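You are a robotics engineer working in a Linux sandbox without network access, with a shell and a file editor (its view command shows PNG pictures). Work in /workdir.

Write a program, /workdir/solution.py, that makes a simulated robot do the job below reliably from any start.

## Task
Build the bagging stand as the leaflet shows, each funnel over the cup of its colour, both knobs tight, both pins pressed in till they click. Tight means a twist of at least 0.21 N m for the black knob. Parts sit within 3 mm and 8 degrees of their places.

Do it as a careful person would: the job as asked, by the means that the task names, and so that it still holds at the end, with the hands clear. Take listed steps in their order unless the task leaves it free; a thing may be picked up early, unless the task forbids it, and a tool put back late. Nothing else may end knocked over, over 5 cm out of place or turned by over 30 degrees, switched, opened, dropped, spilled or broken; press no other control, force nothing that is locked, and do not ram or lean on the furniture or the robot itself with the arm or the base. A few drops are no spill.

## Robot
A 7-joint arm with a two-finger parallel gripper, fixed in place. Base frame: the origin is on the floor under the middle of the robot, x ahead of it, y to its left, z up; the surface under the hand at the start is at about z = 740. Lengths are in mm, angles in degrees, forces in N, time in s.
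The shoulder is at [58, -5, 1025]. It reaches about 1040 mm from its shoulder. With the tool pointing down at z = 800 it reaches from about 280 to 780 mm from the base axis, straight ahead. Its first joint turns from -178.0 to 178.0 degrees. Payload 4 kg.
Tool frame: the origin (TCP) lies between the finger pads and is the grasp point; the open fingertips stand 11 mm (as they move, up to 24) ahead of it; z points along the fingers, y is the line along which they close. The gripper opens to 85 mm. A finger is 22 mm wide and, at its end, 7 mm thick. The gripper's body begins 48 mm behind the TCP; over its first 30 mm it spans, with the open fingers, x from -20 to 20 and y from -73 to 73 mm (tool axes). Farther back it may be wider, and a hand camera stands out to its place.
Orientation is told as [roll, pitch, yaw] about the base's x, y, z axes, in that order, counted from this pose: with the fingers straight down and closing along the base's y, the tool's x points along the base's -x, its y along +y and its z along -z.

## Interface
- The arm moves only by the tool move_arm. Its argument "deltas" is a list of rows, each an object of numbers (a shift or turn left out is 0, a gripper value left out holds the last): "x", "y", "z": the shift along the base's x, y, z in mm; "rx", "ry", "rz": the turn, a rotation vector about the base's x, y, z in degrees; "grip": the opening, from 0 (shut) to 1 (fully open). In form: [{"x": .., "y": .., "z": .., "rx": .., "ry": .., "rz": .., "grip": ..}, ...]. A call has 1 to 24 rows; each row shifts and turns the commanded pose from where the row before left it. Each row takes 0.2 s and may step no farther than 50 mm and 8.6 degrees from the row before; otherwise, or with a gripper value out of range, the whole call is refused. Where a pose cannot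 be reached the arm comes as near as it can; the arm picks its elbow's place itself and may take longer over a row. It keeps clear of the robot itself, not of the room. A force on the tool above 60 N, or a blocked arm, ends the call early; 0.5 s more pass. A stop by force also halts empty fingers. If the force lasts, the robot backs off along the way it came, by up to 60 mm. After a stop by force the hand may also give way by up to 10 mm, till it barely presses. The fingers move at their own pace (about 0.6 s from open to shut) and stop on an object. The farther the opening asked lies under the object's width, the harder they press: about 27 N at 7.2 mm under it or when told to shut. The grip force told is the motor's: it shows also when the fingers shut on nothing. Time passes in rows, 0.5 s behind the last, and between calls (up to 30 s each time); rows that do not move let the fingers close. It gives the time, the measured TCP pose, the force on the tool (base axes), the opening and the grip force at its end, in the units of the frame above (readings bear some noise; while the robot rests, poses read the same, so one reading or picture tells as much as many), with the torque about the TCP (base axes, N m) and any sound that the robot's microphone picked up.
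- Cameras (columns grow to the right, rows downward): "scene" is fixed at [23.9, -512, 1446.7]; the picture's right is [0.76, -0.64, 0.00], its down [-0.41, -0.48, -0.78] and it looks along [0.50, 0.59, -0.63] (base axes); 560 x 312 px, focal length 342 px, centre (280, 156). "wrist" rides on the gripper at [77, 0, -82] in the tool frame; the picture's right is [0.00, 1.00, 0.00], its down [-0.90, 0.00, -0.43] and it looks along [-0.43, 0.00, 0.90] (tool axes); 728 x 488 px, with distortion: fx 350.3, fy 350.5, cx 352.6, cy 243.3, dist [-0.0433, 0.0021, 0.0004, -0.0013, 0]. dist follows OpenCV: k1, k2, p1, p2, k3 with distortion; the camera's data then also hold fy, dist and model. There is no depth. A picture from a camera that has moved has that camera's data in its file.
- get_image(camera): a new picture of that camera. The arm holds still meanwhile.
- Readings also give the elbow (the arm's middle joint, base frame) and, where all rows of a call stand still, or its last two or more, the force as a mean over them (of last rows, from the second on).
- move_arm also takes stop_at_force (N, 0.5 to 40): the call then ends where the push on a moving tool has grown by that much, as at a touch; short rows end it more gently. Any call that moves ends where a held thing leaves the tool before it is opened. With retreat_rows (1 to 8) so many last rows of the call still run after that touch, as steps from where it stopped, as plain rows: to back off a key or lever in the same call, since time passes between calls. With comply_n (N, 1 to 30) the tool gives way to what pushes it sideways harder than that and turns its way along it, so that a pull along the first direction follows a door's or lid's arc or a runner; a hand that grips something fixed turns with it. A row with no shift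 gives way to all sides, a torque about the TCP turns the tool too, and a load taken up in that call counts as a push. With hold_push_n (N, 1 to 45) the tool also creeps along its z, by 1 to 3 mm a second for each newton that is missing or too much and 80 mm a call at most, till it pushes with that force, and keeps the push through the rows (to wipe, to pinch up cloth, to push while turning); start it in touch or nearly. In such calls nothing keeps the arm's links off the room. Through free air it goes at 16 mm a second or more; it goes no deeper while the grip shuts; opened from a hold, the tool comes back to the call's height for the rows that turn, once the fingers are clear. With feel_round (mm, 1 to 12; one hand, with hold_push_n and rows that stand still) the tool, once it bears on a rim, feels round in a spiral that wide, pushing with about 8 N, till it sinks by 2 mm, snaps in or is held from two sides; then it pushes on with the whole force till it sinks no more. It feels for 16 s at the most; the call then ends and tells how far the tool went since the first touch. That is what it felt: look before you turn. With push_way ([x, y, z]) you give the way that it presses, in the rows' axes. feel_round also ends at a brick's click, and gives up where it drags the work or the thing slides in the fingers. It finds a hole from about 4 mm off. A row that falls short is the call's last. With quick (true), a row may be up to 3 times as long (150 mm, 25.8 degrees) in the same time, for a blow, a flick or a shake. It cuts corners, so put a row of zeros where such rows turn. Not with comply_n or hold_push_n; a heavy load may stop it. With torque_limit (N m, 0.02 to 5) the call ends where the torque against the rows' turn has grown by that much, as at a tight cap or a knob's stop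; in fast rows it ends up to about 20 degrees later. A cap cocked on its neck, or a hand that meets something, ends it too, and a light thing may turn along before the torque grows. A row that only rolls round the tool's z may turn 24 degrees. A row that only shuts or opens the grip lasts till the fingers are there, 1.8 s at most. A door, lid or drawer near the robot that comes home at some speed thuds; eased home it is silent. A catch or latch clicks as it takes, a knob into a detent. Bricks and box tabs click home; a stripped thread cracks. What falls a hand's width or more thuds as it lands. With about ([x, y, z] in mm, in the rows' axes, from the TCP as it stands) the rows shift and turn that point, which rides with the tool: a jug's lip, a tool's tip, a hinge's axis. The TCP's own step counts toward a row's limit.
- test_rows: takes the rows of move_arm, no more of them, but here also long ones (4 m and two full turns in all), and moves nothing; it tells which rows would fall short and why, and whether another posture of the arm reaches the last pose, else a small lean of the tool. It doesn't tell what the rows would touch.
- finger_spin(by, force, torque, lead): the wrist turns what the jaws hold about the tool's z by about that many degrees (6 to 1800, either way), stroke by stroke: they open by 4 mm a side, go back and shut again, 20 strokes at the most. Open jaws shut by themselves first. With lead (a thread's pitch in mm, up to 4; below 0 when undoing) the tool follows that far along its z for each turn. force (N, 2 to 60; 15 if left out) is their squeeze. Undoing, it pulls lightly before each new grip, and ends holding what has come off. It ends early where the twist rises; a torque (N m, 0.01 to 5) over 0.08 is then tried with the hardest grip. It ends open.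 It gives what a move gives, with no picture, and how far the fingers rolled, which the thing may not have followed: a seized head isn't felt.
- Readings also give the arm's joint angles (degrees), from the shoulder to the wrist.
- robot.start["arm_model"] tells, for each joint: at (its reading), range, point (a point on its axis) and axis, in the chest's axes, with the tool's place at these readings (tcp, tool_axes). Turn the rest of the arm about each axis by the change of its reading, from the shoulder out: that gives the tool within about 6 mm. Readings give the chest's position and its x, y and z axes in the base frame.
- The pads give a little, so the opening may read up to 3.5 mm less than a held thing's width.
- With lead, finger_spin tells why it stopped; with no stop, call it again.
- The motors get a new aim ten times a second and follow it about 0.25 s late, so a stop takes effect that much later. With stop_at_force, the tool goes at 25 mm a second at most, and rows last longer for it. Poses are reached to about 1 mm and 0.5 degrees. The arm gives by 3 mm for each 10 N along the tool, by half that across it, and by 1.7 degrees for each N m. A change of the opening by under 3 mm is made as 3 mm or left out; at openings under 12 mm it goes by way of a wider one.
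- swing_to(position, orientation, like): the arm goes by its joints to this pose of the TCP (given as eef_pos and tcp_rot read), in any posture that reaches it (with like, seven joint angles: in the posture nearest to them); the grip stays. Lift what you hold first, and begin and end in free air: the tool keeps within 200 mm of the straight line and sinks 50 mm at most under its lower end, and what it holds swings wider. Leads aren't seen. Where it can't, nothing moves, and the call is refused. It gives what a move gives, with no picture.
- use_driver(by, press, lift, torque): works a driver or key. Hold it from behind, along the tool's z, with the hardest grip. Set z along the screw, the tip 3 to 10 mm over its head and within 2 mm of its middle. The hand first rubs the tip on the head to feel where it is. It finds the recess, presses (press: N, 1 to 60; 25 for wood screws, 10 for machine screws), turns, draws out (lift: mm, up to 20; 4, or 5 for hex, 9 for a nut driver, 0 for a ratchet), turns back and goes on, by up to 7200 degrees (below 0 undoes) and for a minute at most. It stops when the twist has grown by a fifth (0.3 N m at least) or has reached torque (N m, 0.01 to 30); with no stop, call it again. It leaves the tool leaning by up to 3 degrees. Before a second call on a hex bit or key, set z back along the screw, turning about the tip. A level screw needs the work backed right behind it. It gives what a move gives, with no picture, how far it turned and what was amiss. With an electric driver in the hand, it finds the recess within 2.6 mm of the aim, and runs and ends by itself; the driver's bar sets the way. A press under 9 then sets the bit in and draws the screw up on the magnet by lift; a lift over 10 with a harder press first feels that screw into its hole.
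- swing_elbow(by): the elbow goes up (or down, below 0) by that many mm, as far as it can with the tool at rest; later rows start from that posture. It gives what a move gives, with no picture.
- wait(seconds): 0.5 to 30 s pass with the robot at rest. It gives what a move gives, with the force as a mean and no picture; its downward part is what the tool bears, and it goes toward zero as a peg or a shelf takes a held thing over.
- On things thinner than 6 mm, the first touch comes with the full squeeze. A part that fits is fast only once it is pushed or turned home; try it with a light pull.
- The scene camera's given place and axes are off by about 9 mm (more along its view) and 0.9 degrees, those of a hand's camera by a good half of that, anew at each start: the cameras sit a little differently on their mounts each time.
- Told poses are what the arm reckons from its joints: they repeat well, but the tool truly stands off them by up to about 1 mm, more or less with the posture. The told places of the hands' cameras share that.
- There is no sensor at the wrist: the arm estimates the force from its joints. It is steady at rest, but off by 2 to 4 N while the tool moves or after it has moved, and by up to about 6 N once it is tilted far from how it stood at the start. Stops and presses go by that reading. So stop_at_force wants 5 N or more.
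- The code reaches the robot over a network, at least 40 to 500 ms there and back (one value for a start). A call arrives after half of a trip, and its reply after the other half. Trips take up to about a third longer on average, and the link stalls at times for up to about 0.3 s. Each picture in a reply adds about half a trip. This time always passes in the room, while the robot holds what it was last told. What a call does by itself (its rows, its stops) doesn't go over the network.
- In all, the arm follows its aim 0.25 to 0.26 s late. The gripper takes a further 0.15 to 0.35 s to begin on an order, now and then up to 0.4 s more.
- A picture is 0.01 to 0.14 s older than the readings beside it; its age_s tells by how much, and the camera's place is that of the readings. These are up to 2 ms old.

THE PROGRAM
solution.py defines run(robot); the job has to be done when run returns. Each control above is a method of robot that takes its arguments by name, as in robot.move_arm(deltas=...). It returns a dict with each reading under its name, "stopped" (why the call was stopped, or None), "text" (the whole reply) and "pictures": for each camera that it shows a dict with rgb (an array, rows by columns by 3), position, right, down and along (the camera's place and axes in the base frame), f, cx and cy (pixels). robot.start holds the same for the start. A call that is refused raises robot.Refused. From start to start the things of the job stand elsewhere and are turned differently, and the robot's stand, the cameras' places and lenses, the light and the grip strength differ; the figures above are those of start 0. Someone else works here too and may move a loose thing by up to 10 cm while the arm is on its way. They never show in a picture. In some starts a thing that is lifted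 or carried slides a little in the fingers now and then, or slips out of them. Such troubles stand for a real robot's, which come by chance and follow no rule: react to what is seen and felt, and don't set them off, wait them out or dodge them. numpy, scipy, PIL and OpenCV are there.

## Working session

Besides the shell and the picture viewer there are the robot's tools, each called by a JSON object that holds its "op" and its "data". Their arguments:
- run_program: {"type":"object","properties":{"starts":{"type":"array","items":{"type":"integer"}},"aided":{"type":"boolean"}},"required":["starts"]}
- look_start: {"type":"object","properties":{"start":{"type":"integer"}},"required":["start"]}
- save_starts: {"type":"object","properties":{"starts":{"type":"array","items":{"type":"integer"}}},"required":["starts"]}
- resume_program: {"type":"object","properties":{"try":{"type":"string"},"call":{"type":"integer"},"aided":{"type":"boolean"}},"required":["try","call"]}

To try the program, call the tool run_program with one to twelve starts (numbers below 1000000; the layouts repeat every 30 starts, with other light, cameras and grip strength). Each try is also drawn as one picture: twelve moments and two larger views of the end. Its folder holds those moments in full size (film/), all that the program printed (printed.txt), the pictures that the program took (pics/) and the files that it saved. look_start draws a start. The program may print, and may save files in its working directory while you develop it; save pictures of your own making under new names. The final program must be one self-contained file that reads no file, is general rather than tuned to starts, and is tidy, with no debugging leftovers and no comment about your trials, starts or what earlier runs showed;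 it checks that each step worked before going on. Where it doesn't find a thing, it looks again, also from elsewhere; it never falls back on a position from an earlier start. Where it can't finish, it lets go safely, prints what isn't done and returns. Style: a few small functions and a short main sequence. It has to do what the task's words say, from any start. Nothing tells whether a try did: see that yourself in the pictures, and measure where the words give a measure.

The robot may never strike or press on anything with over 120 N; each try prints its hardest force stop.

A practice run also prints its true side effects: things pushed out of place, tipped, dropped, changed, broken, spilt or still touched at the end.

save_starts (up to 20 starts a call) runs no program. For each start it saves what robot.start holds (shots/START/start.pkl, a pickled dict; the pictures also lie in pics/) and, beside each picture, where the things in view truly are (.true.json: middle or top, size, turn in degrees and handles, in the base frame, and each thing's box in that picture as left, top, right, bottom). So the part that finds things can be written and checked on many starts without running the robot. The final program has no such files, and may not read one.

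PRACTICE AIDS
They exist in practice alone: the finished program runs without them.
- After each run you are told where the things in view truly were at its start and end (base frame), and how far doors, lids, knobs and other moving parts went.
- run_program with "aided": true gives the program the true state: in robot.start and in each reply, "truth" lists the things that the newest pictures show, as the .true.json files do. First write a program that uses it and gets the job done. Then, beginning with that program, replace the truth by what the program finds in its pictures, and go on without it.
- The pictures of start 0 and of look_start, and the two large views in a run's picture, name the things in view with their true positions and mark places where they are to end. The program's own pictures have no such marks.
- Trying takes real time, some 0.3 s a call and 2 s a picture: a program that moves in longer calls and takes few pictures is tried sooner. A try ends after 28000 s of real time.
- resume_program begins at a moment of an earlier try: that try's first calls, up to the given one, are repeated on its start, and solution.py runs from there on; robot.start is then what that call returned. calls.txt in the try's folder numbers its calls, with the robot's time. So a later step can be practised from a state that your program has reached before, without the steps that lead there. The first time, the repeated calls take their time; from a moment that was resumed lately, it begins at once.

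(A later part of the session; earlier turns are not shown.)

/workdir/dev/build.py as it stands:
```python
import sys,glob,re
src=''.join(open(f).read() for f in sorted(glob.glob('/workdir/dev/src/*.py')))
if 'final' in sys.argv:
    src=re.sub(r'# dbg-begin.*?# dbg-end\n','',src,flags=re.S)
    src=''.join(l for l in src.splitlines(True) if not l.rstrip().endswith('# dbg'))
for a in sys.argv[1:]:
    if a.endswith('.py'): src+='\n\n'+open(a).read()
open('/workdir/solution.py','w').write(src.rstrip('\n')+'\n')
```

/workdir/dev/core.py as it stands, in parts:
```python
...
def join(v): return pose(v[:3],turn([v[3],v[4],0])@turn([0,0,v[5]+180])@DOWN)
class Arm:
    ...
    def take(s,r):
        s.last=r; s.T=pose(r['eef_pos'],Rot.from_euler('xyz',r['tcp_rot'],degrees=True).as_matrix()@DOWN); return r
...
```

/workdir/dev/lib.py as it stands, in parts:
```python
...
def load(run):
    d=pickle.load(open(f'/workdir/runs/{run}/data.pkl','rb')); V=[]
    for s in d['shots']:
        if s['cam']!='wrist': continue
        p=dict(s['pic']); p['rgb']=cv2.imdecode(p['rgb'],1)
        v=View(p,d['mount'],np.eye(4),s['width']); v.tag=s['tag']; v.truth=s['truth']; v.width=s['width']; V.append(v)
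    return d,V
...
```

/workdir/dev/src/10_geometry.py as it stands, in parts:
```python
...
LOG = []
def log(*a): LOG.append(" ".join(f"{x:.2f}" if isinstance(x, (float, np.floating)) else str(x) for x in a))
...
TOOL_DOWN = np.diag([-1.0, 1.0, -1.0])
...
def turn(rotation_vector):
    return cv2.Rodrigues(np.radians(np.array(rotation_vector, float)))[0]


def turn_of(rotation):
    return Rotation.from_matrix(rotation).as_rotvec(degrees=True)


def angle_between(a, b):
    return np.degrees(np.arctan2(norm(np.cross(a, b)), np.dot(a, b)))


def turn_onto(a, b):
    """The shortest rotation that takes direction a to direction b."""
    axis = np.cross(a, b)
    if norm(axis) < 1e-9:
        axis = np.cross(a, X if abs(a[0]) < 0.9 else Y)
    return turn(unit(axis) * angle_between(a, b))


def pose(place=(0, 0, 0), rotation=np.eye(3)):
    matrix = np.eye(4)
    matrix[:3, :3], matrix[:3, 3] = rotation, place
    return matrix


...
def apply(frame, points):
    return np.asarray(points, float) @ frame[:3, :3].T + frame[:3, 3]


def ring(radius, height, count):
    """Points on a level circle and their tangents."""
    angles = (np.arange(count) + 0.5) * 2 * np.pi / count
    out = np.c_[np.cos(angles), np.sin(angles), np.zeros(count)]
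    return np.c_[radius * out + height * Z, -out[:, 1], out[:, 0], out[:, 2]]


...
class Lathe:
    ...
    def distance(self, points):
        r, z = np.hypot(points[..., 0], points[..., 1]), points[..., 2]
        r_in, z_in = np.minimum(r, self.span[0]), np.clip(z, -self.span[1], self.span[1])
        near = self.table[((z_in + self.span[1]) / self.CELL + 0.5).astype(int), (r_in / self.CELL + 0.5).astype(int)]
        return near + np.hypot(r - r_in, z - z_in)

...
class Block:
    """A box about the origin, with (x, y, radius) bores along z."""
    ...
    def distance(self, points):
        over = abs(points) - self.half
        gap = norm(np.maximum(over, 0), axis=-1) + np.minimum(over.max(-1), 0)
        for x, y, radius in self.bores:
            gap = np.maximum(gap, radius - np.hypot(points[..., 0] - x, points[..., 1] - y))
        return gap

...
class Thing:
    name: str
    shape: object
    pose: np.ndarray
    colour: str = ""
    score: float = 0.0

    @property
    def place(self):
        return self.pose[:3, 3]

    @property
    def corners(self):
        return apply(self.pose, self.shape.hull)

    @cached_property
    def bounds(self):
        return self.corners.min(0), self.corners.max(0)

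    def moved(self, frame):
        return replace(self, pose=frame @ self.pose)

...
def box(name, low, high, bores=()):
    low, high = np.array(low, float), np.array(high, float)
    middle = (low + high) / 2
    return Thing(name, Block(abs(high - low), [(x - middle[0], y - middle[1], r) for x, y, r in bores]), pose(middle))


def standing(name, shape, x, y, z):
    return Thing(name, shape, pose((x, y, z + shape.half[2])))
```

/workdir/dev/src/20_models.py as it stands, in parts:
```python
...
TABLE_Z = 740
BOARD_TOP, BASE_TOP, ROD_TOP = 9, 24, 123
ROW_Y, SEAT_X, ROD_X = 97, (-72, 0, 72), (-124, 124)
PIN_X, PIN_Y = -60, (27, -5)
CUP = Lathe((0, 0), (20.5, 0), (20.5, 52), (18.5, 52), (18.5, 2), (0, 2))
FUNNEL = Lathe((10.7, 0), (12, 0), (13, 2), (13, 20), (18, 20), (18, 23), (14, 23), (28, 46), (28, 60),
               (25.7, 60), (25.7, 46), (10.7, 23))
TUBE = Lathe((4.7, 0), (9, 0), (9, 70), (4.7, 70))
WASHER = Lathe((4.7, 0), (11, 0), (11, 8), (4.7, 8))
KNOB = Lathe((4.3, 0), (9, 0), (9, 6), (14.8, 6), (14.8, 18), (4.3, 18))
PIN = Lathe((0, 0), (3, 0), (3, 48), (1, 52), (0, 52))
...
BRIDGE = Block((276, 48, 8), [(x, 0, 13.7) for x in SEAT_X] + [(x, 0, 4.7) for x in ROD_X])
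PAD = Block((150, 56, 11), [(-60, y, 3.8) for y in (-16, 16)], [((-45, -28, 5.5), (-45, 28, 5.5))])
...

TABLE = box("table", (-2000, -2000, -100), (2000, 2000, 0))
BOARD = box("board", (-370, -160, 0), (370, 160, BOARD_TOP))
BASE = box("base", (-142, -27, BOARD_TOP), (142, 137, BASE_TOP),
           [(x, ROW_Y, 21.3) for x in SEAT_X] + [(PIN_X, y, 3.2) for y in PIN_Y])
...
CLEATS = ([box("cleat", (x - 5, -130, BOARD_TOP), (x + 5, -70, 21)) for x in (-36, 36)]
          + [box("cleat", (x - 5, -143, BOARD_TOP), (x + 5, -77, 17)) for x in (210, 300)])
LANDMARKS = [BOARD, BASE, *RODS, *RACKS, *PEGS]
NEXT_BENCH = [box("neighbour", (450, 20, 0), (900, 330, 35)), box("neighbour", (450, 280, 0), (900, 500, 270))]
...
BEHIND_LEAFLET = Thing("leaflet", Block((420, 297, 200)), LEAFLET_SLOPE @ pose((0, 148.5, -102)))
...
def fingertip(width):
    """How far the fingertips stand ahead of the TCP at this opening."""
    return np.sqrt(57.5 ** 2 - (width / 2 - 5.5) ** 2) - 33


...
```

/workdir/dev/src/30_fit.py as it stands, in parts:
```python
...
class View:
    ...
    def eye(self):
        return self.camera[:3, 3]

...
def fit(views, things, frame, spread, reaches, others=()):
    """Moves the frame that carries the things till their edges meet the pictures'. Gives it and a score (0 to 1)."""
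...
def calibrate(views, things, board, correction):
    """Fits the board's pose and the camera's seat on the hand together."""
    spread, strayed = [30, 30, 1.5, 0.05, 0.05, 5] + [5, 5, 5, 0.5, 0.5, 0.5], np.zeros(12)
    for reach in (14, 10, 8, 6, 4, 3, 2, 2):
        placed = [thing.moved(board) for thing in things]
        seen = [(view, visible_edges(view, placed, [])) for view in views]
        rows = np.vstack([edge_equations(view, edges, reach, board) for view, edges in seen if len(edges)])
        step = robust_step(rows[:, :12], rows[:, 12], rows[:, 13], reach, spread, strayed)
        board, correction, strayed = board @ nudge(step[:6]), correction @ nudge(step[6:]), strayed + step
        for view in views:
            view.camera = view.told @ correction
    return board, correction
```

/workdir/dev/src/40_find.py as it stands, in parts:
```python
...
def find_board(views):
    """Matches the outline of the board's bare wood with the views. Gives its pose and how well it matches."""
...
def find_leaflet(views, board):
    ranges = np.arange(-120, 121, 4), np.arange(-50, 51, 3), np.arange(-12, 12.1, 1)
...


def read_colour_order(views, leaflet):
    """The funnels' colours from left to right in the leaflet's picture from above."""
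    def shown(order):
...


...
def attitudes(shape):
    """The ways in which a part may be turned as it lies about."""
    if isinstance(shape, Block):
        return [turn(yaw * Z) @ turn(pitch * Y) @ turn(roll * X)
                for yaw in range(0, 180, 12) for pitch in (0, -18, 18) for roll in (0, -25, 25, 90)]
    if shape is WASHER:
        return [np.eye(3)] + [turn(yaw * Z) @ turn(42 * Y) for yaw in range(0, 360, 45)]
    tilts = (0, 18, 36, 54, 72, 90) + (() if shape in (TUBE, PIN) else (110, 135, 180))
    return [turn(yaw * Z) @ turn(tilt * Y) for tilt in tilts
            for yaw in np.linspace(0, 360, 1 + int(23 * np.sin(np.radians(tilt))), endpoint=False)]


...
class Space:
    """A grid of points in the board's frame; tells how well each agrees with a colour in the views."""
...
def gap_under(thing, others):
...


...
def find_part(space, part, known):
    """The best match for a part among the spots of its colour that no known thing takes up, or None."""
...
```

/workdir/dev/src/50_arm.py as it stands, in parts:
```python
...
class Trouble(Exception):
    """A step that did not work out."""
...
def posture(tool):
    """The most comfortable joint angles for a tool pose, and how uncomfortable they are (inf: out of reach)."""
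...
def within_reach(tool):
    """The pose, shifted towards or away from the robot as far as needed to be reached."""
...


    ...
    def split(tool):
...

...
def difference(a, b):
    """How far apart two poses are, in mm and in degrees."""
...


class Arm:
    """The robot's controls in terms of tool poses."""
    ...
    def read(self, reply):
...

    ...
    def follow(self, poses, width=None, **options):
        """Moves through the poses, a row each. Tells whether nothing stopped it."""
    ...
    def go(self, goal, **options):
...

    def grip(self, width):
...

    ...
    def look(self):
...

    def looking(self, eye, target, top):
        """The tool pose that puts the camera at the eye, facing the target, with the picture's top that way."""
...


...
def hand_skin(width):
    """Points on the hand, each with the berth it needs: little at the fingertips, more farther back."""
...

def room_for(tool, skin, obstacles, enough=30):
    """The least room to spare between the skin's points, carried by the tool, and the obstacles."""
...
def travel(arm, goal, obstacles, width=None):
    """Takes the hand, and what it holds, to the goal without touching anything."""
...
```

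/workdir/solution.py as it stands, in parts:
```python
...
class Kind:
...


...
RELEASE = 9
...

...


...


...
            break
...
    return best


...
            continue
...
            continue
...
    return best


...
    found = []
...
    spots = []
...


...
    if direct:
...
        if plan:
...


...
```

```bash
cd /workdir && python - <<'E'
f='/workdir/dev/src/20_models.py'; s=open(f).read()
s=s.replace('KEEPER = Block((18, 54, 12), [(0, y, 3.8) for y in (-16, 16)])','KEEPER = Block((54, 18, 12), [(x, 0, 3.8) for x in (-16, 16)])')
open(f,'w').write(s)
f='/workdir/dev/src/40_find.py'; s=open(f).read()
s=s.replace('turn(yaw * Z) @ turn(pitch * X) @ turn(roll * Y)','turn(yaw * Z) @ turn(pitch * Y) @ turn(roll * X)')
open(f,'w').write(s)
E
cat > dev/src/60_plan.py <<'E'
# ---------------------------------------------------------------- planning grasps

@dataclass(frozen=True, eq=False)
class Kind:
    """How a kind of part is handled. It is held across its own y axis."""
    width: float            # between the pads
    entry: float            # how far above its seat it begins to engage
    holds: tuple            # (x, z, spin): where the pads take it, best first
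    depths: tuple           # how far the fingertips reach past that point, best first
    lean: float             # the most that the hand may lean when it sets the part in
    reversible: bool = False
    lying: float = 90       # its tilt when it lies on its side


KINDS = {CUP: Kind(41, 8, ((0, 14, 0), (0, 4, 0)), (12, 6), 25),
         TUBE: Kind(18, ROD_TOP - BASE_TOP, ((0, 22, 0), (0, 8, 0)), (14, 7, 3, 0), 25, True),
         BRIDGE: Kind(48, ROD_TOP - BASE_TOP - 70, ((0, 0, 0),), (9, 2.5), 15, True),
         WASHER: Kind(22, ROD_TOP - BASE_TOP - 78, ((0, 0, 0),), (2.8, 1, -1), 15, True),
         KNOB: Kind(29, 10, ((0, 3, 0),), (7, 4, 1), 0),
         FUNNEL: Kind(56, 20, ((0, 23, 0),), (12, 6), 25, lying=71),
         PIN: Kind(6, 13, ((0, 16, 0), (0, 4, 0)), (10, 2), 15),
         PAD: Kind(56, 40, tuple((x, 0, spin) for x in (0, -20, 20, 36) for spin in (0, 180)), (4, 2), 35),
         KEEPER: Kind(18, 29, ((0, 0, 0),), (4.5, 2.5, 0.5), 25, True)}
LEANS = (0, 12, -12, 24, -24, 35, -35, 45, -45, 55, -55, 70, -70, 90, -90)


@lru_cache(maxsize=None)
def symmetries(shape):
    """The turns that leave a part as it is."""
    spins = range(0, 360, 15) if isinstance(shape, Lathe) else (0,) if shape is PAD else (0, 180)
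    flips = (0, 180) if KINDS[shape].reversible else (0,)
    return [pose(rotation=turn(flip * X) @ turn(spin * Z)) for flip in flips for spin in spins]


@lru_cache(maxsize=None)
def grasps(shape):
    """(cost, lean, tool pose in the part's frame), cheapest first."""
    kind, found = KINDS[shape], []
    for (i, (x, z, spin)), (j, depth), lean in itertools.product(enumerate(kind.holds), enumerate(kind.depths), LEANS):
        tool = pose((x, 0, z), turn(spin * Z) @ turn(lean * Y) @ TOOL_DOWN) @ pose((depth - fingertip(kind.width)) * Z)
        found.append((0.3 * (i // 2 if shape is PAD else i) + 0.6 * j + abs(lean) / 20, lean, tool))
    return sorted(found, key=lambda grasp: grasp[0])


def best_tool(tools, widths, ways, obstacles, part):
    """Of these poses of the hand round a part, the most comfortable one with room for the fingers and the ways out."""
    best = (np.inf, None)
    rated = [(posture(tool)[1] + (np.degrees(np.arccos(np.clip(-tool[2, 2], -1, 1))) / 50) ** 2, tool, thing)
             for tool, thing in zip(tools, part) if tool[2, 2] < -0.4]
    for cost, tool, thing in sorted(rated, key=lambda option: option[0]):
        if cost >= best[0]:
            break
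        shut, opened = [hand_skin(round(width)) for width in widths]
        checks = [(tool, shut, obstacles)] + [(way(tool), opened, [*obstacles, thing]) for way in ways]
        if all(room_for(*check, 3) >= 0 and np.isfinite(posture(check[0])[1]) for check in checks):
            body = opened[opened[:, 2] < -15]
            cost += max(0, 12 - min(room_for(way(tool), body, obstacles, 12) for way in ways)) / 6
            fingers = opened[opened[:, 2] >= -15]
            tall = [other for other in obstacles if other.bounds[1][2] > apply(tool, fingers[:, :3])[:, 2].min()]
            cost += max(0, 5 - room_for(tool, fingers, tall, 5)) / 5
            best = min(best, (cost, tool), key=lambda option: option[0])
    return best


def raised(height):
    return lambda tool: pose(height * Z) @ tool


def drawn_back(distance):
    return lambda tool: tool @ pose(-distance * Z)


@dataclass
class Plan:
    pick: np.ndarray        # the tool's pose on the part
    opening: float          # of the fingers on the way there
    place: np.ndarray       # the tool's pose with the part at its goal
    goal: np.ndarray        # the part's pose there, turned as the hand brings it
    cost: float


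def plan_move(part, goals, obstacles, most_lean, entry):
    """The best way to take a part and set it at one of the goals, or None."""
    kind, best = KINDS[part.shape], None
    ways_in = [drawn_back(d) for d in (0, 15, 40)] + [raised(20)]
    ways_out = [raised(h) for h in np.linspace(0, entry + 25, 3 + int(entry / 15))]
    turns = symmetries(part.shape)
    for (cost, lean, grasp), gap in itertools.product(grasps(part.shape), (16, 8)):
        cost += (16 - gap) / 8
        if abs(lean) > most_lean or (best and cost >= best.cost):
            continue
        pick_cost, pick = best_tool([part.pose @ way @ grasp for way in turns], (kind.width, kind.width + gap),
                                    ways_in, obstacles, itertools.repeat(part))
        if pick is None:
            continue
        ends = [replace(part, pose=goal @ way) for goal in goals for way in turns if way[2, 2] > 0]
        place_cost, place = best_tool([end.pose @ grasp for end in ends], (kind.width, kind.width + RELEASE),
                                      ways_out, obstacles, ends)
        if place is not None and (best is None or cost + pick_cost + place_cost < best.cost):
            best = Plan(pick, kind.width + gap, place, place @ inv(grasp), cost + pick_cost + place_cost)
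    return best


def free_spots(part, tilt, bench, obstacles):
    """Poses on roomy level spots where the part can be left with that tilt."""
    found = []
    for support, x, y in itertools.product((BOARD, BASE), range(-340, 341, 20), range(-130, 131, 20)):
        top, radius = support.bounds[1][2], norm(part.shape.half[::2] if tilt else part.shape.half[:2])
        foot = ring(radius + 8, top - 1, 16)[:, :3] + (x, y, 0)
        if (support.distance(foot) < 0).all():
            above = apply(bench.board, [(x, y, top + 12), (x, y, top + 60), (x, y, top + 110)])
            room = min(thing.distance(above).min() for thing in obstacles if thing.bounds[1][2] > above[0, 2] - 10.5)
            comfort = min(room - radius, 70) - abs(np.hypot(*above[0, :2]) - 540) / 8
            found += [(comfort, np.array([x, y, top]))] if room > radius + 18 else []
    spots = []
    for _, spot in sorted(found, key=lambda option: -option[0]):
        spots += [spot] if all(norm(spot - other) > 55 for other in spots) else []
    lying = [turn(yaw * Z) @ turn(tilt * Y) for yaw in (range(0, 360, 45) if tilt else (0, 90))]
    return [bench.board @ pose(spot - (part.shape.hull @ way.T)[:, 2].min() * Z, way) for spot in spots[:4] for way in lying]


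def plan_part(part, seat, bench):
    """A plan that sets the part on its seat or, failing that, leaves it where it is easier to take. Tells which."""
    kind, obstacles = KINDS[part.shape], bench.obstacles(part)
    direct = plan_move(part, [seat], obstacles, kind.lean, kind.entry)
    if direct:
        return direct, True
    for tilt in (0, kind.lying):
        plan = plan_move(part, free_spots(part, tilt, bench, obstacles), obstacles, 90, 0)
        if plan:
            return plan, False
    raise Trouble(f"found no way to take the {part.name}")


E
sed -i 's/^LEANS = (0, 12/RELEASE = 9\nLEANS = (0, 12/' dev/src/60_plan.py
cat > dev/src/70_bench.py <<'E'
# ---------------------------------------------------------------- the bench as it is known

COLOURS = ("blue", "yellow", "red")
KIT = ([Thing(f"{colour} {name}", shape, None, colour) for name, shape in (("funnel", FUNNEL), ("cup", CUP))
        for colour in COLOURS] + [Thing("keeper", KEEPER, None, "yellow")]
       + [Thing(f"{which} {name}", shape, None, colour) for which in ("left", "right")
          for name, shape, colour in (("tube", TUBE, "green"), ("knob", KNOB, "black"), ("washer", WASHER, "white"))])
STORED = [standing("bridge", BRIDGE, 0, -100, 21), standing("pad", PAD, 260, -110, 17),
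          standing("far pin", PIN, 288, 130, 11), standing("near pin", PIN, 332, 130, 11)]
FOUND = 0.35


@dataclass
class Bench:
    board: np.ndarray
    leaflet: np.ndarray = None
    parts: dict = field(default_factory=dict)

    def obstacles(self, without=None):
        fixed = [thing.moved(self.board) for thing in (TABLE, *LANDMARKS, *CLEATS)]
        return (fixed + [BEHIND_LEAFLET.moved(self.leaflet), *[thing.moved(self.board) for thing in NEXT_BENCH]]
                + [part for part in self.parts.values() if without is None or part.name != without.name])

    def known(self, without=None):
        return [thing for thing in self.obstacles(without) if thing.name != "neighbour"]


UNKNOWN = [box("table", (-2000, -2000, 0), (2000, 2000, TABLE_Z + 150))]


def view_from(arm, frame, eye, target, top=Y, obstacles=UNKNOWN):
    """A picture from an eye to a target, all given in a frame."""
    travel(arm, arm.looking(apply(frame, eye), apply(frame, target), frame[:3, :3] @ top), obstacles, 85)
    return arm.look()


def overview(arm):
    """Looks down from high up, at one bearing after another, till the board shows."""
    arm.go(within_reach(pose([*arm.tool[:2, 3], TABLE_Z + 380], arm.tool[:3, :3])))
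    views, ahead = [], np.degrees(np.arctan2(arm.tool[1, 3], arm.tool[0, 3]))
    for bearing in (np.clip(ahead, -15, 60), 45, 0, -45, 90):
        views.append(view_from(arm, pose(TABLE_Z * Z, turn(bearing * Z)), (500, 0, 560), (500, 0, 0), X))
        board, match = find_board(views)
        log("board", match)  # dbg
        if match > 0.5:
            return board, views
    raise Trouble("the work board was not found")


def survey(arm, board, shift=0):
    """Pictures all over the board and the table round it."""
    near = [((x + shift, -70, 385), (x + shift, -130, 0)) for x in (-340, -170, 0, 170, 340)]
    far = [((x - shift, 90, 390), (x - shift, 110, 0)) for x in (350, 230, 70, -120, -240, -360)]
    return [view_from(arm, board, *stand) for stand in near + far]


def place_board(arm, bench, views):
    """Calibrates the camera on the board and finds the leaflet."""
    slanted = [view_from(arm, bench.board, (110 * side, 10, 330), (20 * side, 20, 20), side * X + 0.2 * Y)
               for side in (-1, 1)]
    bench.board, arm.correction = calibrate(views + slanted, LANDMARKS, bench.board, arm.correction)
    bench.leaflet, score = find_leaflet(views[-6:], bench.board)
    log("calibrated", bench.board[:3, 3], turn_of(bench.board[:3, :3]), arm.correction[:3, 3], "leaflet", score)  # dbg


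def space_for(bench, views, low=(-550, -230), high=(450, 460)):
    return Space(views, bench.board, (*low, 0), (*high, 100), [BEHIND_LEAFLET.moved(bench.leaflet), BASE.moved(bench.board)])


def explore(arm):
    """Finds the board, the leaflet and the parts. Gives the bench and the leaflet's order of colours."""
    board, views = overview(arm)
    bench = Bench(board)
    views += survey(arm, board)
    place_board(arm, bench, views)
    bench.parts = {part.name: part.moved(bench.board) for part in STORED}
    space = space_for(bench, views[-11:])
    for part in KIT:
        found = find_part(space, part, bench.known())
        if found and found.score > FOUND:
            bench.parts[part.name] = found
        log(part.name, *([found.score, apply(inv(bench.board), found.place), angle_between(found.pose[:3, 2], Z)] if found else []))  # dbg
    return bench, read_colour_order(views, bench.leaflet)


def views_round(arm, bench, spot, height, spread):
    """Three pictures of a spot from different sides, as far as the arm gets there."""
    bearing, views = np.degrees(np.arctan2(spot[1], spot[0])), []
    for x, y in ((-0.3, 1), (0.4, 0), (-0.3, -1)):
        for rise in (0, 60, 120):
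            try:
                views.append(view_from(arm, pose(spot, turn(bearing * Z)), (x * spread, y * spread, height + rise),
                                       (0, 0, 0), X, bench.obstacles()))
                break
            except Trouble:
                continue
    return views


def search_near(arm, bench, part, spot, reach):
    """Looks for a part within that reach of a spot."""
    views = views_round(arm, bench, spot, 200 + reach, 60 + 0.3 * reach)
    middle = apply(inv(bench.board), spot)[:2]
    return find_part(space_for(bench, views, middle - reach - 45, middle + reach + 45), part, bench.known(part))


def search(arm, bench, part, spot):
    """Finds a part that is not where it was thought to be: round that spot first, then all over."""
    bench.parts.pop(part.name, None)
    for shift in (None, 0, 45) if spot is not None else (45, 0):
        if shift is None:
            found = search_near(arm, bench, part, spot, 130)
        else:
            found = find_part(space_for(bench, survey(arm, bench.board, shift)), part, bench.known())
        log("search", part.name, shift, *([found.score, apply(inv(bench.board), found.place)] if found else []))  # dbg
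        if found and found.score > FOUND:
            bench.parts[part.name] = found
            return found
    raise Trouble(f"the {part.name} was not found")


E
sed -i 's/^from dataclasses import dataclass, replace/from dataclasses import dataclass, field, replace/' dev/src/10_geometry.py
cat > /tmp/main.py <<'E'
def run(robot):
    t0=time.time()
    try:
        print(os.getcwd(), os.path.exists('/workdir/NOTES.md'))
        arm=Arm(robot); bench,order=explore(arm)
        print(order,len(bench.parts),round(time.time()-t0),arm.reply['time_s'])
        pickle.dump(dict(board=bench.board,leaflet=bench.leaflet,parts={k:(p.pose,p.score) for k,p in bench.parts.items()},mount=arm.mount,correction=arm.correction),open('state.pkl','wb'))
    except Exception: print(traceback.format_exc()[-700:])
    open('log.txt','w').write('\n'.join(LOG))
E
python dev/build.py /tmp/main.py; python -c "import solution"
```

```text
(no output)
```

{"op": "run_program", "data": {"starts": [0,64]}}

```text
start 0: the program ran to its end; ended at 43 s after 32 calls; force stops 0; side effects: none; picture: runs/010_start0/film.png
truly, at the start (base frame, mm): funnel bridge middle [360.0, 130.0, 765.0], turned -90.0 degrees; blue catch cup middle [490.0, 335.0, 777.0], turned -90.0 degrees; blue stand funnel middle [563.0, 393.0, 780.0], turned -172.0 degrees; yellow catch cup middle [664.0, 466.0, 766.0], turned 96.0 degrees; yellow stand funnel middle [342.0, 490.0, 779.0], turned -107.0 degrees; red catch cup middle [333.0, 374.0, 775.0], turned -36.0 degrees; red stand funnel middle [524.0, 514.0, 770.0], turned 106.0 degrees; spacer tube middle [629.0, -36.0, 775.0], turned -55.0 degrees; thick washer middle [530.0, -60.0, 753.0], turned -90.0 degrees; spacer tube middle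 [633.0, 92.0, 775.0], turned -81.0 degrees; thick washer middle [681.0, -155.0, 744.0], turned 74.0 degrees; bag pad middle [350.0, -130.0, 762.0], turned -90.0 degrees; brass keeper bar middle [424.0, -165.0, 755.0], turned -27.0 degrees; black knob middle [772.0, -169.0, 749.0], turned 175.0 degrees; black knob middle [289.0, -170.0, 750.0], turned -117.0 degrees; bag pin middle [590.0, -158.0, 777.0], turned -90.0 degrees
truly, at the end (base frame, mm): funnel bridge middle [360.0, 130.0, 765.0], turned -90.0 degrees; blue catch cup middle [490.0, 335.0, 777.0], turned -90.0 degrees; blue stand funnel middle [563.0, 393.0, 780.0], turned -172.0 degrees; yellow stand funnel middle [342.0, 490.0, 779.0], turned -107.0 degrees; red catch cup middle [333.0, 374.0, 775.0], turned -36.0 degrees; red stand funnel middle [524.0, 514.0, 770.0], turned 106.0 degrees; spacer tube middle [629.0, -36.0, 775.0], turned -55.0 degrees; thick washer middle [530.0, -60.0, 753.0], turned -90.0 degrees; spacer tube middle [633.0, 92.0, 775.0], turned -81.0 degrees; thick washer middle [681.0, -155.0, 744.0], turned 74.0 degrees; bag pad middle [350.0, -130.0, 762.0], turned -90.0 degrees; brass keeper bar middle [424.0, -165.0, 755.0], turned -27.0 degrees; black knob middle [772.0, -169.0, 749.0], turned 175.0 degrees; black knob middle [289.0, -170.0, 750.0], turned -117.0 degrees; stand base middle [515.0, 130.0, 806.0], turned -90.0 degrees; bagging stand work board middle [460.0, 130.0, 755.0], turned -90.0 degrees
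/workdir/runs/010_start0 True
('blue', 'yellow', 'red') 17 60 42.7

start 64: the program ran to its end; ended at 43 s after 29 calls; force stops 0; side effects: none; picture: runs/010_start64/film.png
truly, at the start (base frame, mm): funnel bridge middle [233.0, 346.0, 765.0], turned -45.0 degrees; blue catch cup middle [40.0, 485.0, 775.0], turned 88.0 degrees; blue stand funnel middle [207.0, 826.0, 761.0], turned 82.0 degrees; yellow catch cup middle [259.0, 734.0, 766.0], turned -94.0 degrees; yellow stand funnel middle [-22.0, 697.0, 761.0], turned 37.0 degrees; red catch cup middle [-30.0, 559.0, 775.0], turned 125.0 degrees; red stand funnel middle [106.0, 696.0, 780.0], turned -77.0 degrees; spacer tube middle [532.0, 409.0, 784.0], turned 133.0 degrees; thick washer middle [542.0, 290.0, 753.0], turned -69.0 degrees; spacer tube middle [650.0, 367.0, 775.0], turned -153.0 degrees; thick washer middle [592.0, 385.0, 744.0], turned 7.0 degrees; bag pad middle [410.0, 156.0, 762.0], turned -45.0 degrees; brass keeper bar middle [585.0, 223.0, 755.0], turned 59.0 degrees; black knob middle [680.0, 284.0, 752.0], turned -160.0 degrees; black knob middle [576.0, 148.0, 752.0], turned -169.0 degrees; bag pin middle [600.0, 305.0, 777.0], turned -45.0 degrees
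truly, at the end (base frame, mm): funnel bridge middle [233.0, 346.0, 765.0], turned -45.0 degrees; blue catch cup middle [40.0, 485.0, 775.0], turned 88.0 degrees; blue stand funnel middle [207.0, 826.0, 761.0], turned 82.0 degrees; yellow catch cup middle [259.0, 734.0, 766.0], turned -94.0 degrees; yellow stand funnel middle [-22.0, 697.0, 761.0], turned 37.0 degrees; red catch cup middle [-30.0, 559.0, 775.0], turned 125.0 degrees; red stand funnel middle [106.0, 696.0, 780.0], turned -77.0 degrees; spacer tube middle [532.0, 409.0, 784.0], turned 133.0 degrees; thick washer middle [542.0, 290.0, 753.0], turned -69.0 degrees; spacer tube middle [650.0, 367.0, 775.0], turned -153.0 degrees; thick washer middle [592.0, 385.0, 744.0], turned 7.0 degrees; bag pad middle [410.0, 156.0, 762.0], turned -45.0 degrees; brass keeper bar middle [585.0, 223.0, 755.0], turned 59.0 degrees; black knob middle [680.0, 284.0, 752.0], turned -160.0 degrees; black knob middle [576.0, 148.0, 752.0], turned -169.0 degrees; bag pin middle [600.0, 305.0, 777.0], turned -45.0 degrees
/workdir/runs/010_start64 True
('blue', 'yellow', 'red') 17 76 42.4
```

```bash
cd /workdir && grep -v look runs/010_start64/log.txt | cut -c1-110; grep -v '^#' runs/010_start0/log.txt | cut -c1-110
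```

```text
#0 [ 116.5  444.8 1007.9] [80. 21. -4. 88.  2. 71. 96.] [0. 0. 0.] 85.20 
#1 [ 116.4  444.4 1120.5] [79. 19. -6. 70.  2. 91. 96.] [ 0.8  1.6 -2. ] 85.20 
#2 [ 233.1  401.2 1192.1] [ 66.  -1.  -3.  86.   4.  70. -10.] [0.3 3.6 0.8] 85.20 
board 0.69
#4 [ -16.1  568.8 1023.9] [ 93.  33. -22.  70.  29.  74. -73.] [1.4 1.7 1.8] 85.20 
#6 [ 103.8  447.9 1024.4] [ 74.  14. -24.  98.  22.  60. -61.] [1.4 3.3 1.4] 85.20 
#8 [ 224.2  328.6 1024.2] [ 53.  -0. -16. 114.   8.  52. -28.] [ 1.6  3.7 -0.6] 85.20 
#10 [ 344.3  208.3 1023.9] [ 37.  -3.   4. 116.  -4.  51.  14.] [-0.9  1.8 -1. ] 85.20 
#12 [ 463.9   89.5 1024.2] [ 21.   7.  19. 106. -16.  56.  50.] [-0.1  3.5 -0.2] 85.20 
#14 [ 599.6  209.8 1020.2] [ 24.  22.  15.  91. -30.  47.  51.] [0.8 4.  1.5] 85.20 
#16 [ 513.9  294.7 1020.7] [ 40.  16.  15. 100. -21.  39.  32.] [0.9 0.8 0.4] 85.20 
#18 [ 401.8  407.7 1020.9] [ 66.  14.  17. 103.  -3.  35.  -3.] [ 1.1  2.6 -0.1] 85.20 
#20 [ 266.8  543.2 1020.1] [ 92.  23.  22.  91.   7.  43. -33.] [ 1.   2.8 -0.3] 85.20 
#22 [ 181.7  628.  1019.7] [ 99.  32.  19.  75.  10.  52. -44.] [1.4 2.8 1.6] 85.20 
#24 [  97.1  712.2 1020.6] [103.  46.  18.  50.   8.  66. -50.] [0.7 2.  0.1] 85.20 
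#26 [280.9 451.6 976.2] [ 51.  24. -12.  90.  -2.  57.  63.] [ 0.9  2.2 -0.1] 85.20 
#28 [346.3 385.9 976.1] [ 82.  25.  33.  92.  -4.  61. -85.] [ 0.   1.2 -0.3] 85.20 
calibrated [302.3  417.02 740.04] [  0.01  -0.12 -44.98] [-7.79  3.43  0.91] leaflet 0.64
blue funnel 0.66 [-357.78  220.7    19.15] 70.98
yellow funnel 0.61 [-428.27  -32.75   20.8 ] 71.44
red funnel 0.58 [-336.66   56.85   39.86] 4.97
blue cup 0.46 [-234.98 -138.78   35.32] 0.31
yellow cup 0.59 [-256.16  192.29   26.93] 0.01
red cup 0.51 [-336.4 -135.7   35.6] 0.25
keeper 0.70 [335.84  61.09  14.18] 1.89
left tube 0.67 [166.86 154.8   43.08] 0.53
left knob 0.66 [382.38   2.66  11.38] 45.57
left washer 0.74 [226.23 180.1    3.45] 2.60
right tube 0.62 [280.31 209.66  33.49] 0.24
right knob 0.50 [360.78 173.82   7.85] 17.16
right washer 0.65 [257.96  78.01  11.9 ] 2.87
board 0.55
calibrated [458.89 128.55 739.66] [ -0.09  -0.13 -89.95] [  1.82   0.25 -11.15] leaflet 0.64
blue funnel 0.71 [-262.93  103.36   40.12] 4.55
yellow funnel 0.75 [-360.25 -117.91   38.8 ] 0.19
red funnel 0.70 [-384.02   63.95   30.19] 0.15
blue cup 0.73 [-204.87   30.27   37.04] 0.39
yellow cup 0.64 [-336.01  203.78   25.63] 0.57
red cup 0.68 [-243.97 -126.98   34.35] 0.18
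keeper 0.64 [294.9  -35.82  14.72] 0.93
left tube 0.77 [ 38.04 173.69  34.04] 0.04
left knob 0.87 [ 299.6  -171.16   10.25] 9.83
left washer 0.75 [284.83 221.08   2.79] 1.51
right tube 0.63 [166.03 169.13  33.95] 0.27
right knob 0.74 [298.78 312.24   8.11] 0.99
right washer 0.61 [189.98  69.94  12.39] 1.94
```

```bash
cd /workdir && sed -i 's/\[30, 30, 1.5, 0.05, 0.05, 5\]/[30, 30, 1.5, 0.001, 0.001, 5]/' dev/src/30_fit.py && cat > dev/src/80_work.py <<'E'
# ---------------------------------------------------------------- taking a part

def tilt_of(part):
    tilt = angle_between(part.pose[:3, 2], Z)
    return min(tilt, 180 - tilt) if KINDS[part.shape].reversible else tilt


def righted(part):
    """The part turned about its middle till it stands upright."""
    axis = part.pose[:3, 2] * np.sign(part.pose[2, 2])
    return replace(part, pose=pose(part.place, turn_onto(axis, Z) @ part.pose[:3, :3]))


def settled(part, bench):
    """A part that is about upright, set exactly so on what bears it."""
    level = righted(part)
    lift = 6 - gap_under(level.moved(pose(6 * Z)), bench.known(part))
    flat = tilt_of(part) < (7 if part.shape in (WASHER, KEEPER, TUBE) else 3.5) and abs(lift) < 3.5
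    return level.moved(pose(lift * Z)) if flat and part.shape not in (PIN, BRIDGE, PAD) else part


def refit_along(thing, axes, views, others, spread, reaches):
    """Refits a thing with the given freedom along and about these axes."""
    frame = pose(thing.place, axes)
    found, score = fit(views, [thing.moved(inv(frame))], frame, spread, reaches, others)
    return replace(thing.moved(found @ inv(frame)), score=score)


def locate(arm, bench, template):
    """The part's pose; one that is not known, or not plainly upright, is looked at first."""
    part = bench.parts.get(template.name) or search(arm, bench, template)
    if part.colour and (tilt_of(part) > 8 or part.score < 0.55) and not part.checked:
        found = search_near(arm, bench, part, part.place, 15)
        log("inspected", *([found.score, apply(inv(bench.board), found.place), tilt_of(found)] if found else []))  # dbg
        part = found if found and found.score > FOUND else search(arm, bench, part)
    bench.parts[part.name] = replace(settled(part, bench), checked=True)
    return bench.parts[part.name]


def confirm(arm, bench, part):
    """Checks from just above the part that it is still there. Gives its pose as seen from here."""
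    view = arm.look()
    slack = 0.3 if tilt_of(part) < 0.1 and part.shape is not PIN else 2
    seen = refit_along(part, np.eye(3), [view], bench.known(part), (3, 3, 0.15, slack, slack, 3), (7, 5, 3, 2, 2))
    log("confirm", part.name, seen.score, seen.place - part.place, difference(seen.pose, part.pose)[1], true_error(arm, seen))  # dbg
    if seen.score < FOUND:
        bench.lose(part)
        raise Trouble(f"the {part.name} is not where it was")
    return seen


def carried_along(tool, before, after):
    """A tool pose that follows a part's change of pose, but for any spin of a round part."""
    change = after.pose[:3, :3] @ before.pose[:3, :3].T
    if isinstance(before.shape, Lathe):
        change = turn_onto(before.pose[:3, 2], after.pose[:3, 2])
    return pose(after.place, change) @ pose(-before.place) @ tool


def check_hold(arm, bench):
    """Raises if the part that should be between the pads is not."""
    if not -4.5 < arm.width - KINDS[arm.held.shape].width < 2.5:
        part = arm.held.moved(arm.tool)
        bench.lose(part)
        raise Trouble(f"the {part.name} is not in the fingers")


def pick(arm, bench, part, plan):
    travel(arm, within_reach(drawn_back(45)(plan.pick)), bench.obstacles(), plan.opening)
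    seen = confirm(arm, bench, part)
    bench.parts[part.name], grasp = seen, carried_along(plan.pick, part, seen)
    arm.go(drawn_back(40)(grasp))
    if not arm.follow(np.linspace(arm.aim, grasp, 11)[1:], stop_at_force=10) and difference(arm.tool, grasp)[0] > 3:
        arm.go(drawn_back(45)(arm.tool))
        bench.lose(seen)
        raise Trouble(f"the fingers met something over the {part.name}")
    arm.grip(0)
    arm.held = bench.parts.pop(part.name).moved(inv(arm.tool))
    arm.held = arm.held.moved(pose(-arm.held.place * Y))
    check_hold(arm, bench)
    arm.follow([raised(height)(arm.aim) for height in (2, 6, 14, 25)])
    check_hold(arm, bench)


# ---------------------------------------------------------------- setting it in

def see_held(arm, bench, view):
    """Measures how the part sits in the fingers; it may have slid or swivelled between the pads."""
    def from_guess(slide, swivel):
        guess = arm.held.moved(pose(arm.held.place + slide, turn(swivel * Y)) @ pose(-arm.held.place))
        return refit_along(guess.moved(view.tool), view.tool[:3, :3], [view], [], (2, 1, 0.7, 0.1, 3, 0.3), (8, 6, 4, 3, 2, 2))

    seen = from_guess(0, 0)
    if seen.score < 0.5:
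        tries = [from_guess(np.array([x, 0, z]), swivel) for x in (-4, 0, 4) for z in (0, 6) for swivel in (-15, 0, 15)]
        seen = max([seen, *tries], key=lambda thing: thing.score)
    log("held", seen.score, seen.moved(inv(view.tool)).place - arm.held.place, turn_of(seen.moved(inv(view.tool)).pose[:3, :3] @ arm.held.pose[:3, :3].T), true_error(arm, seen))  # dbg
    if seen.score > 0.25:
        arm.held = seen.moved(inv(view.tool))


def see_board(arm, bench, view):
    """The board's pose as this picture has it."""
    others = [*bench.parts.values(), *([arm.held.moved(view.tool)] if arm.held else [])]
    board, score = fit([view], LANDMARKS, bench.board, (3, 3, 0.3, 0.002, 0.002, 0.3), (7, 5, 3, 2, 2), others)
    log("board", score, (inv(bench.board) @ board)[:3, 3], turn_of((inv(bench.board) @ board)[:3, :3]))  # dbg
    return board


def tool_for(arm, goal):
    """The nearest tool pose that has the held part at the goal."""
    part = arm.held.moved(arm.tool)
    if isinstance(part.shape, Lathe):
        there = pose(goal[:3, 3], righted(part).pose[:3, :3])
    else:
        there = min((goal @ way for way in symmetries(part.shape)), key=lambda end: difference(end, part.pose)[1])
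    return there @ inv(arm.held.pose)


def line_up(arm, bench, seat, height):
    """Holds the part that high over its seat, by what one picture shows of both. Gives the tool's pose at the seat."""
    for _ in range(3):
        check_hold(arm, bench)
        view = arm.look()
        see_held(arm, bench, view)
        home = tool_for(arm, see_board(arm, bench, view) @ seat)
        shift, angle = difference(raised(height)(home), arm.tool)
        arm.go(pose(arm.aim[:3, 3] - arm.tool[:3, 3]) @ raised(height)(home))
        if shift < 2.5 and angle < 2.5:
            break
    return pose(arm.aim[:3, 3] - arm.tool[:3, 3]) @ home


def lower(arm, home, heights, force=8):
    """Goes straight down through the heights over a pose till something resists. Gives the height reached."""
    now = arm.tool[2, 3] - home[2, 3]
    arm.follow([raised(height)(home) for height in heights if height < now], stop_at_force=force)
    return arm.tool[2, 3] - home[2, 3]


def feel_in(arm, push):
    arm.follow([arm.tool] * 5, hold_push_n=push, feel_round=3, push_way=[0, 0, -1])
    log(arm.text[:400])  # dbg


def slide_on(arm, home, entry):
    """Lowers a loose-fitting part onto its seat. Tells whether it got there."""
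    heights = [*np.arange(entry + 3, entry - 4, -1), *np.arange(entry - 4, 3, -4), 3, 2, 1, 0, -1, -2]
    heights = sorted(set(heights), reverse=True)
    height = lower(arm, home, heights)
    log("lowered to", height)  # dbg
    if height > 2.5:
        feel_in(arm, 10)
        height = arm.tool[2, 3] - home[2, 3]
        log("felt to", height)  # dbg
    return height < 2.5


def screw_on(arm, home, entry):
    height = lower(arm, home, np.arange(entry + 6, 0, -1), 6)
    log("knob touches at", height)  # dbg
    return False


def press_in(arm, home, entry):
    return False


def let_go(arm, bench, rise):
    """Opens a little and leaves straight up."""
    part = arm.held.moved(arm.tool)
    arm.grip(KINDS[part.shape].width + RELEASE)
    bench.parts[part.name], arm.held = part, None
    arm.follow([within_reach(raised(height)(arm.aim)) for height in (4, 12, *np.linspace(24, rise, 1 + int(rise / 30)))])


def set_down(arm, bench, plan):
    """Leaves the part on a free spot, to take it anew."""
    travel(arm, raised(15)(plan.place), bench.obstacles())
    check_hold(arm, bench)
    see_held(arm, bench, arm.look())
    home = plan.goal @ inv(arm.held.pose) if tilt_of(replace(arm.held, pose=plan.goal)) > 1 else tool_for(arm, plan.goal)
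    arm.go(raised(8)(home))
    height = lower(arm, home, np.arange(6, -4, -1), 6)
    log("set down at", height)  # dbg
    let_go(arm, bench, 45)


def is_seated(arm, bench, name, seat):
    """Looks whether the part sits where it should."""
    view = arm.look()
    goal = see_board(arm, bench, view) @ seat
    part = replace(bench.parts[name], pose=goal)
    seen = refit_along(part, np.eye(3), [view], bench.known(part), (2, 2, 1, 3, 3, 3), (6, 4, 3, 2, 2))
    log("seated?", name, seen.score, seen.place - part.place, tilt_of(seen), true_error(arm, part))  # dbg
    bench.parts[name] = replace(part, pose=bench.board @ seat)
    return seen.score > 0.3 and norm(seen.place - part.place) < 3 and tilt_of(seen) < 7


def set_in(arm, bench, plan, seat):
    """Takes the held part to its seat and makes it fast."""
    name, shape = arm.held.name, arm.held.shape
    entry, fasten = KINDS[shape].entry, {KNOB: screw_on, PIN: press_in}.get(shape, slide_on)
    travel(arm, raised(entry + 10)(plan.place), bench.obstacles())
    for _ in range(3):
        home = line_up(arm, bench, seat, entry + 10)
        if fasten(arm, home, entry):
            let_go(arm, bench, max(entry + 10, 45))
            return is_seated(arm, bench, name, seat)
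        arm.go(raised(entry + 10 - arm.tool[2, 3] + home[2, 3])(arm.tool))
    raise Trouble(f"the {name} did not go in")


def install(arm, bench, template, seat):
    """One step of the leaflet. A part that is awkward to take is first stood up elsewhere; mishaps are tried again."""
    for _ in range(6):
        try:
            part = locate(arm, bench, template)
            plan, direct = plan_part(part, bench.board @ seat, bench)
            log("plan", part.name, direct, plan.cost, plan.opening, "leans", angle_between(plan.pick[:3, 2], -Z), angle_between(plan.place[:3, 2], -Z))  # dbg
            pick(arm, bench, part, plan)
            if not direct:
                set_down(arm, bench, plan)
            elif set_in(arm, bench, plan, seat):
                return
            else:
                bench.lose(bench.parts[part.name])
        except Trouble as trouble:
            print(f"{trouble}; trying again")
            log("TROUBLE", trouble)  # dbg
            free_hand(arm, bench)
    raise Trouble(f"the {template.name} could not be fitted")


def free_hand(arm, bench):
    """Puts down whatever the hand still holds, and draws back."""
    if arm.held and abs(arm.width - KINDS[arm.held.shape].width) < 4.5:
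        raise Trouble("still holding")
    if arm.held:
        bench.lose(arm.held.moved(arm.tool))
        arm.grip(arm.width + 12)
        arm.held = None
    arm.go(within_reach(raised(40)(arm.tool)))


# ---------------------------------------------------------------- the job

def leaflet_steps(colours):
    """The parts in the leaflet's order, each with its seat in the board's frame."""
    sides, bridge_top = list(zip(("left", "right"), ROD_X)), BASE_TOP + 78
    bottoms = ([(f"{colour} cup", x, ROW_Y, BASE_TOP - 8) for colour, x in zip(colours, SEAT_X)]
               + [(f"{side} tube", x, ROW_Y, BASE_TOP) for side, x in sides]
               + [("bridge", 0, ROW_Y, BASE_TOP + 70)]
               + [(f"{side} washer", x, ROW_Y, bridge_top) for side, x in sides]
               + [(f"{side} knob", x, ROW_Y, bridge_top + 8) for side, x in sides]
               + [(f"{colour} funnel", x, ROW_Y, bridge_top - 20) for colour, x in zip(colours, SEAT_X)]
               + [(f"{which} pin", PIN_X, y, BASE_TOP - 13) for which, y in zip(("far", "near"), PIN_Y)]
               + [("pad", PIN_X + 60, np.mean(PIN_Y), BASE_TOP), ("keeper", PIN_X, np.mean(PIN_Y), BASE_TOP + 11)])
    parts = {part.name: part for part in KIT + STORED}
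    return [(parts[name], pose((x, y, z + parts[name].shape.half[2]), turn(90 * (name == "keeper") * Z)))
            for name, x, y, z in bottoms]


E
cat > dev/src/90_main.py <<'E'
# dbg-begin
def true_error(arm, part):
    words = [w for w in part.name.split() if w not in ("left", "right", "far", "near")]
    same = [t for t in getattr(arm, "truth", None) or [] if all(w in t["name"] for w in words)]
    if not same: return ""
    t = min(same, key=lambda t: norm(t["centre"] - part.place))
    return f"| truth {(t['centre'] - part.place).round(1)} tilt {t['tilt']}"


def save_state(arm, bench, colours, done):
    pickle.dump(dict(board=bench.board, leaflet=bench.leaflet, mount=arm.mount, correction=arm.correction, colours=colours, done=done,
                     parts={k: (p.pose, p.score, p.checked) for k, p in bench.parts.items()}), open(f"state{done}.pkl", "wb"))
    log(f"=== state{done} at call {arm.calls} time", arm.reply["time_s"], "real", round(time.time() - T0))


def load_state(robot, path):
    d = pickle.load(open(path, "rb"))
    if "wrist" not in robot.start.get("pictures", {}): robot.start["pictures"] = robot.get_image(camera="wrist")["pictures"]
    arm = Arm(robot); arm.mount, arm.correction = d["mount"], d["correction"]
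    parts = {p.name: p for p in KIT + STORED}
    return arm, Bench(d["board"], d["leaflet"], {k: replace(parts[k], pose=p, score=s, checked=c) for k, (p, s, c) in d["parts"].items()}), d["colours"], d["done"]


T0 = time.time()
OPTIONS = eval(open("/workdir/options.txt").read())


def run(robot):
    try:
        if OPTIONS.get("resume"):
            arm, bench, colours, done = load_state(robot, "/workdir/runs/" + OPTIONS["resume"]); arm.calls = OPTIONS.get("call", 0)
        else:
            arm = Arm(robot); (bench, colours), done = explore(arm), 0
        for i, (part, seat) in list(enumerate(leaflet_steps(colours)))[done:OPTIONS.get("stop")]:
            save_state(arm, bench, colours, i)
            if i not in OPTIONS.get("skip", ()): install(arm, bench, part, seat)
        save_state(arm, bench, colours, i + 1)
        if OPTIONS.get("then"): exec(open(OPTIONS["then"]).read(), globals(), locals())
    except Exception: print(traceback.format_exc()[-600:])
    open("log.txt", "w").write("\n".join(LOG) + "\n")
# dbg-end
E
python - <<'E'
f='/workdir/dev/src/10_geometry.py'; s=open(f).read()
s=s.replace('''    score: float = 0.0
''','''    score: float = 0.0
    checked: bool = False
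''')
open(f,'w').write(s)
f='/workdir/dev/src/70_bench.py'; s=open(f).read()
s=s.replace('''    parts: dict = field(default_factory=dict)
''','''    parts: dict = field(default_factory=dict)
    last_seen: dict = field(default_factory=dict)

    def lose(self, part):
        self.parts.pop(part.name, None)
        self.last_seen[part.name] = part.place * (1, 1, 0) + (TABLE_Z + 20) * Z
''')
s=s.replace('''def search(arm, bench, part, spot):
    """Finds a part that is not where it was thought to be: round that spot first, then all over."""
    bench.parts.pop(part.name, None)
''','''def search(arm, bench, part):
    """Finds a part whose place is not known: round where it was last seen first, then all over."""
    spot = bench.last_seen.get(part.name)
    bench.parts.pop(part.name, None)
''')
open(f,'w').write(s)
f='/workdir/dev/src/80_work.py'; s=open(f).read()
s=s.replace("np.linspace(arm.aim, grasp, 11)[1:]","[drawn_back(d)(grasp) for d in (*range(35, 4, -5), 3, 1.5, 0)]")
open(f,'w').write(s)
E
echo "dict(stop=8)" > options.txt; python dev/build.py && python -c "import solution"
```

```text
(no output)
```

{"op": "run_program", "data": {"starts": [0], "aided": true}}

```text
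start 0: the program ran to its end; ended at 212 s after 149 calls; force stops 0; side effects: none; picture: runs/011_start0/film.png
truly, at the start (base frame, mm): funnel bridge middle [360.0, 130.0, 765.0], turned -90.0 degrees; blue catch cup middle [490.0, 335.0, 777.0], turned -90.0 degrees; blue stand funnel middle [563.0, 393.0, 780.0], turned -172.0 degrees; yellow catch cup middle [664.0, 466.0, 766.0], turned 96.0 degrees; yellow stand funnel middle [342.0, 490.0, 779.0], turned -107.0 degrees; red catch cup middle [333.0, 374.0, 775.0], turned -36.0 degrees; red stand funnel middle [524.0, 514.0, 770.0], turned 106.0 degrees; spacer tube middle [629.0, -36.0, 775.0], turned -55.0 degrees; thick washer middle [530.0, -60.0, 753.0], turned -90.0 degrees; spacer tube middle [633.0, 92.0, 775.0], turned -81.0 degrees; thick washer middle [681.0, -155.0, 744.0], turned 74.0 degrees; bag pad middle [350.0, -130.0, 762.0], turned -90.0 degrees; brass keeper bar middle [424.0, -165.0, 755.0], turned -27.0 degrees; black knob middle [772.0, -169.0, 749.0], turned 175.0 degrees; black knob middle [289.0, -170.0, 750.0], turned -117.0 degrees; bag pin middle [590.0, -158.0, 777.0], turned -90.0 degrees
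truly, at the end (base frame, mm): funnel bridge middle [360.0, 130.0, 765.0], turned -90.0 degrees; blue catch cup middle [557.0, 201.0, 779.0], turned -59.0 degrees; blue stand funnel middle [563.0, 393.0, 780.0], turned -172.0 degrees; yellow catch cup middle [664.0, 466.0, 766.0], turned 96.0 degrees; red catch cup middle [333.0, 374.0, 775.0], turned -36.0 degrees; red stand funnel middle [524.0, 514.0, 770.0], turned 106.0 degrees; spacer tube middle [629.0, -36.0, 775.0], turned -55.0 degrees; thick washer middle [530.0, -60.0, 753.0], turned -90.0 degrees; spacer tube middle [633.0, 92.0, 775.0], turned -81.0 degrees; thick washer middle [681.0, -155.0, 744.0], turned 74.0 degrees; bag pad middle [350.0, -130.0, 762.0], turned -90.0 degrees; brass keeper bar middle [424.0, -165.0, 755.0], turned -27.0 degrees; black knob middle [772.0, -169.0, 749.0], turned 175.0 degrees; black knob middle [289.0, -170.0, 750.0], turned -117.0 degrees; stand base middle [515.0, 130.0, 806.0], turned -90.0 degrees; bagging stand work board middle [460.0, 130.0, 755.0], turned -90.0 degrees
Traceback (most recent call last):
  File "solution.py", line 1410, in run
    if i not in OPTIONS.get("skip", ()): install(arm, bench, part, seat)
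                                         ~~~~~~~^^^^^^^^^^^^^^^^^^^^^^^^
  File "solution.py", line 1343, in install
    raise Trouble(f"the {template.name} could not be fitted")
<run_path>.Trouble: the blue cup could not be fitted
```

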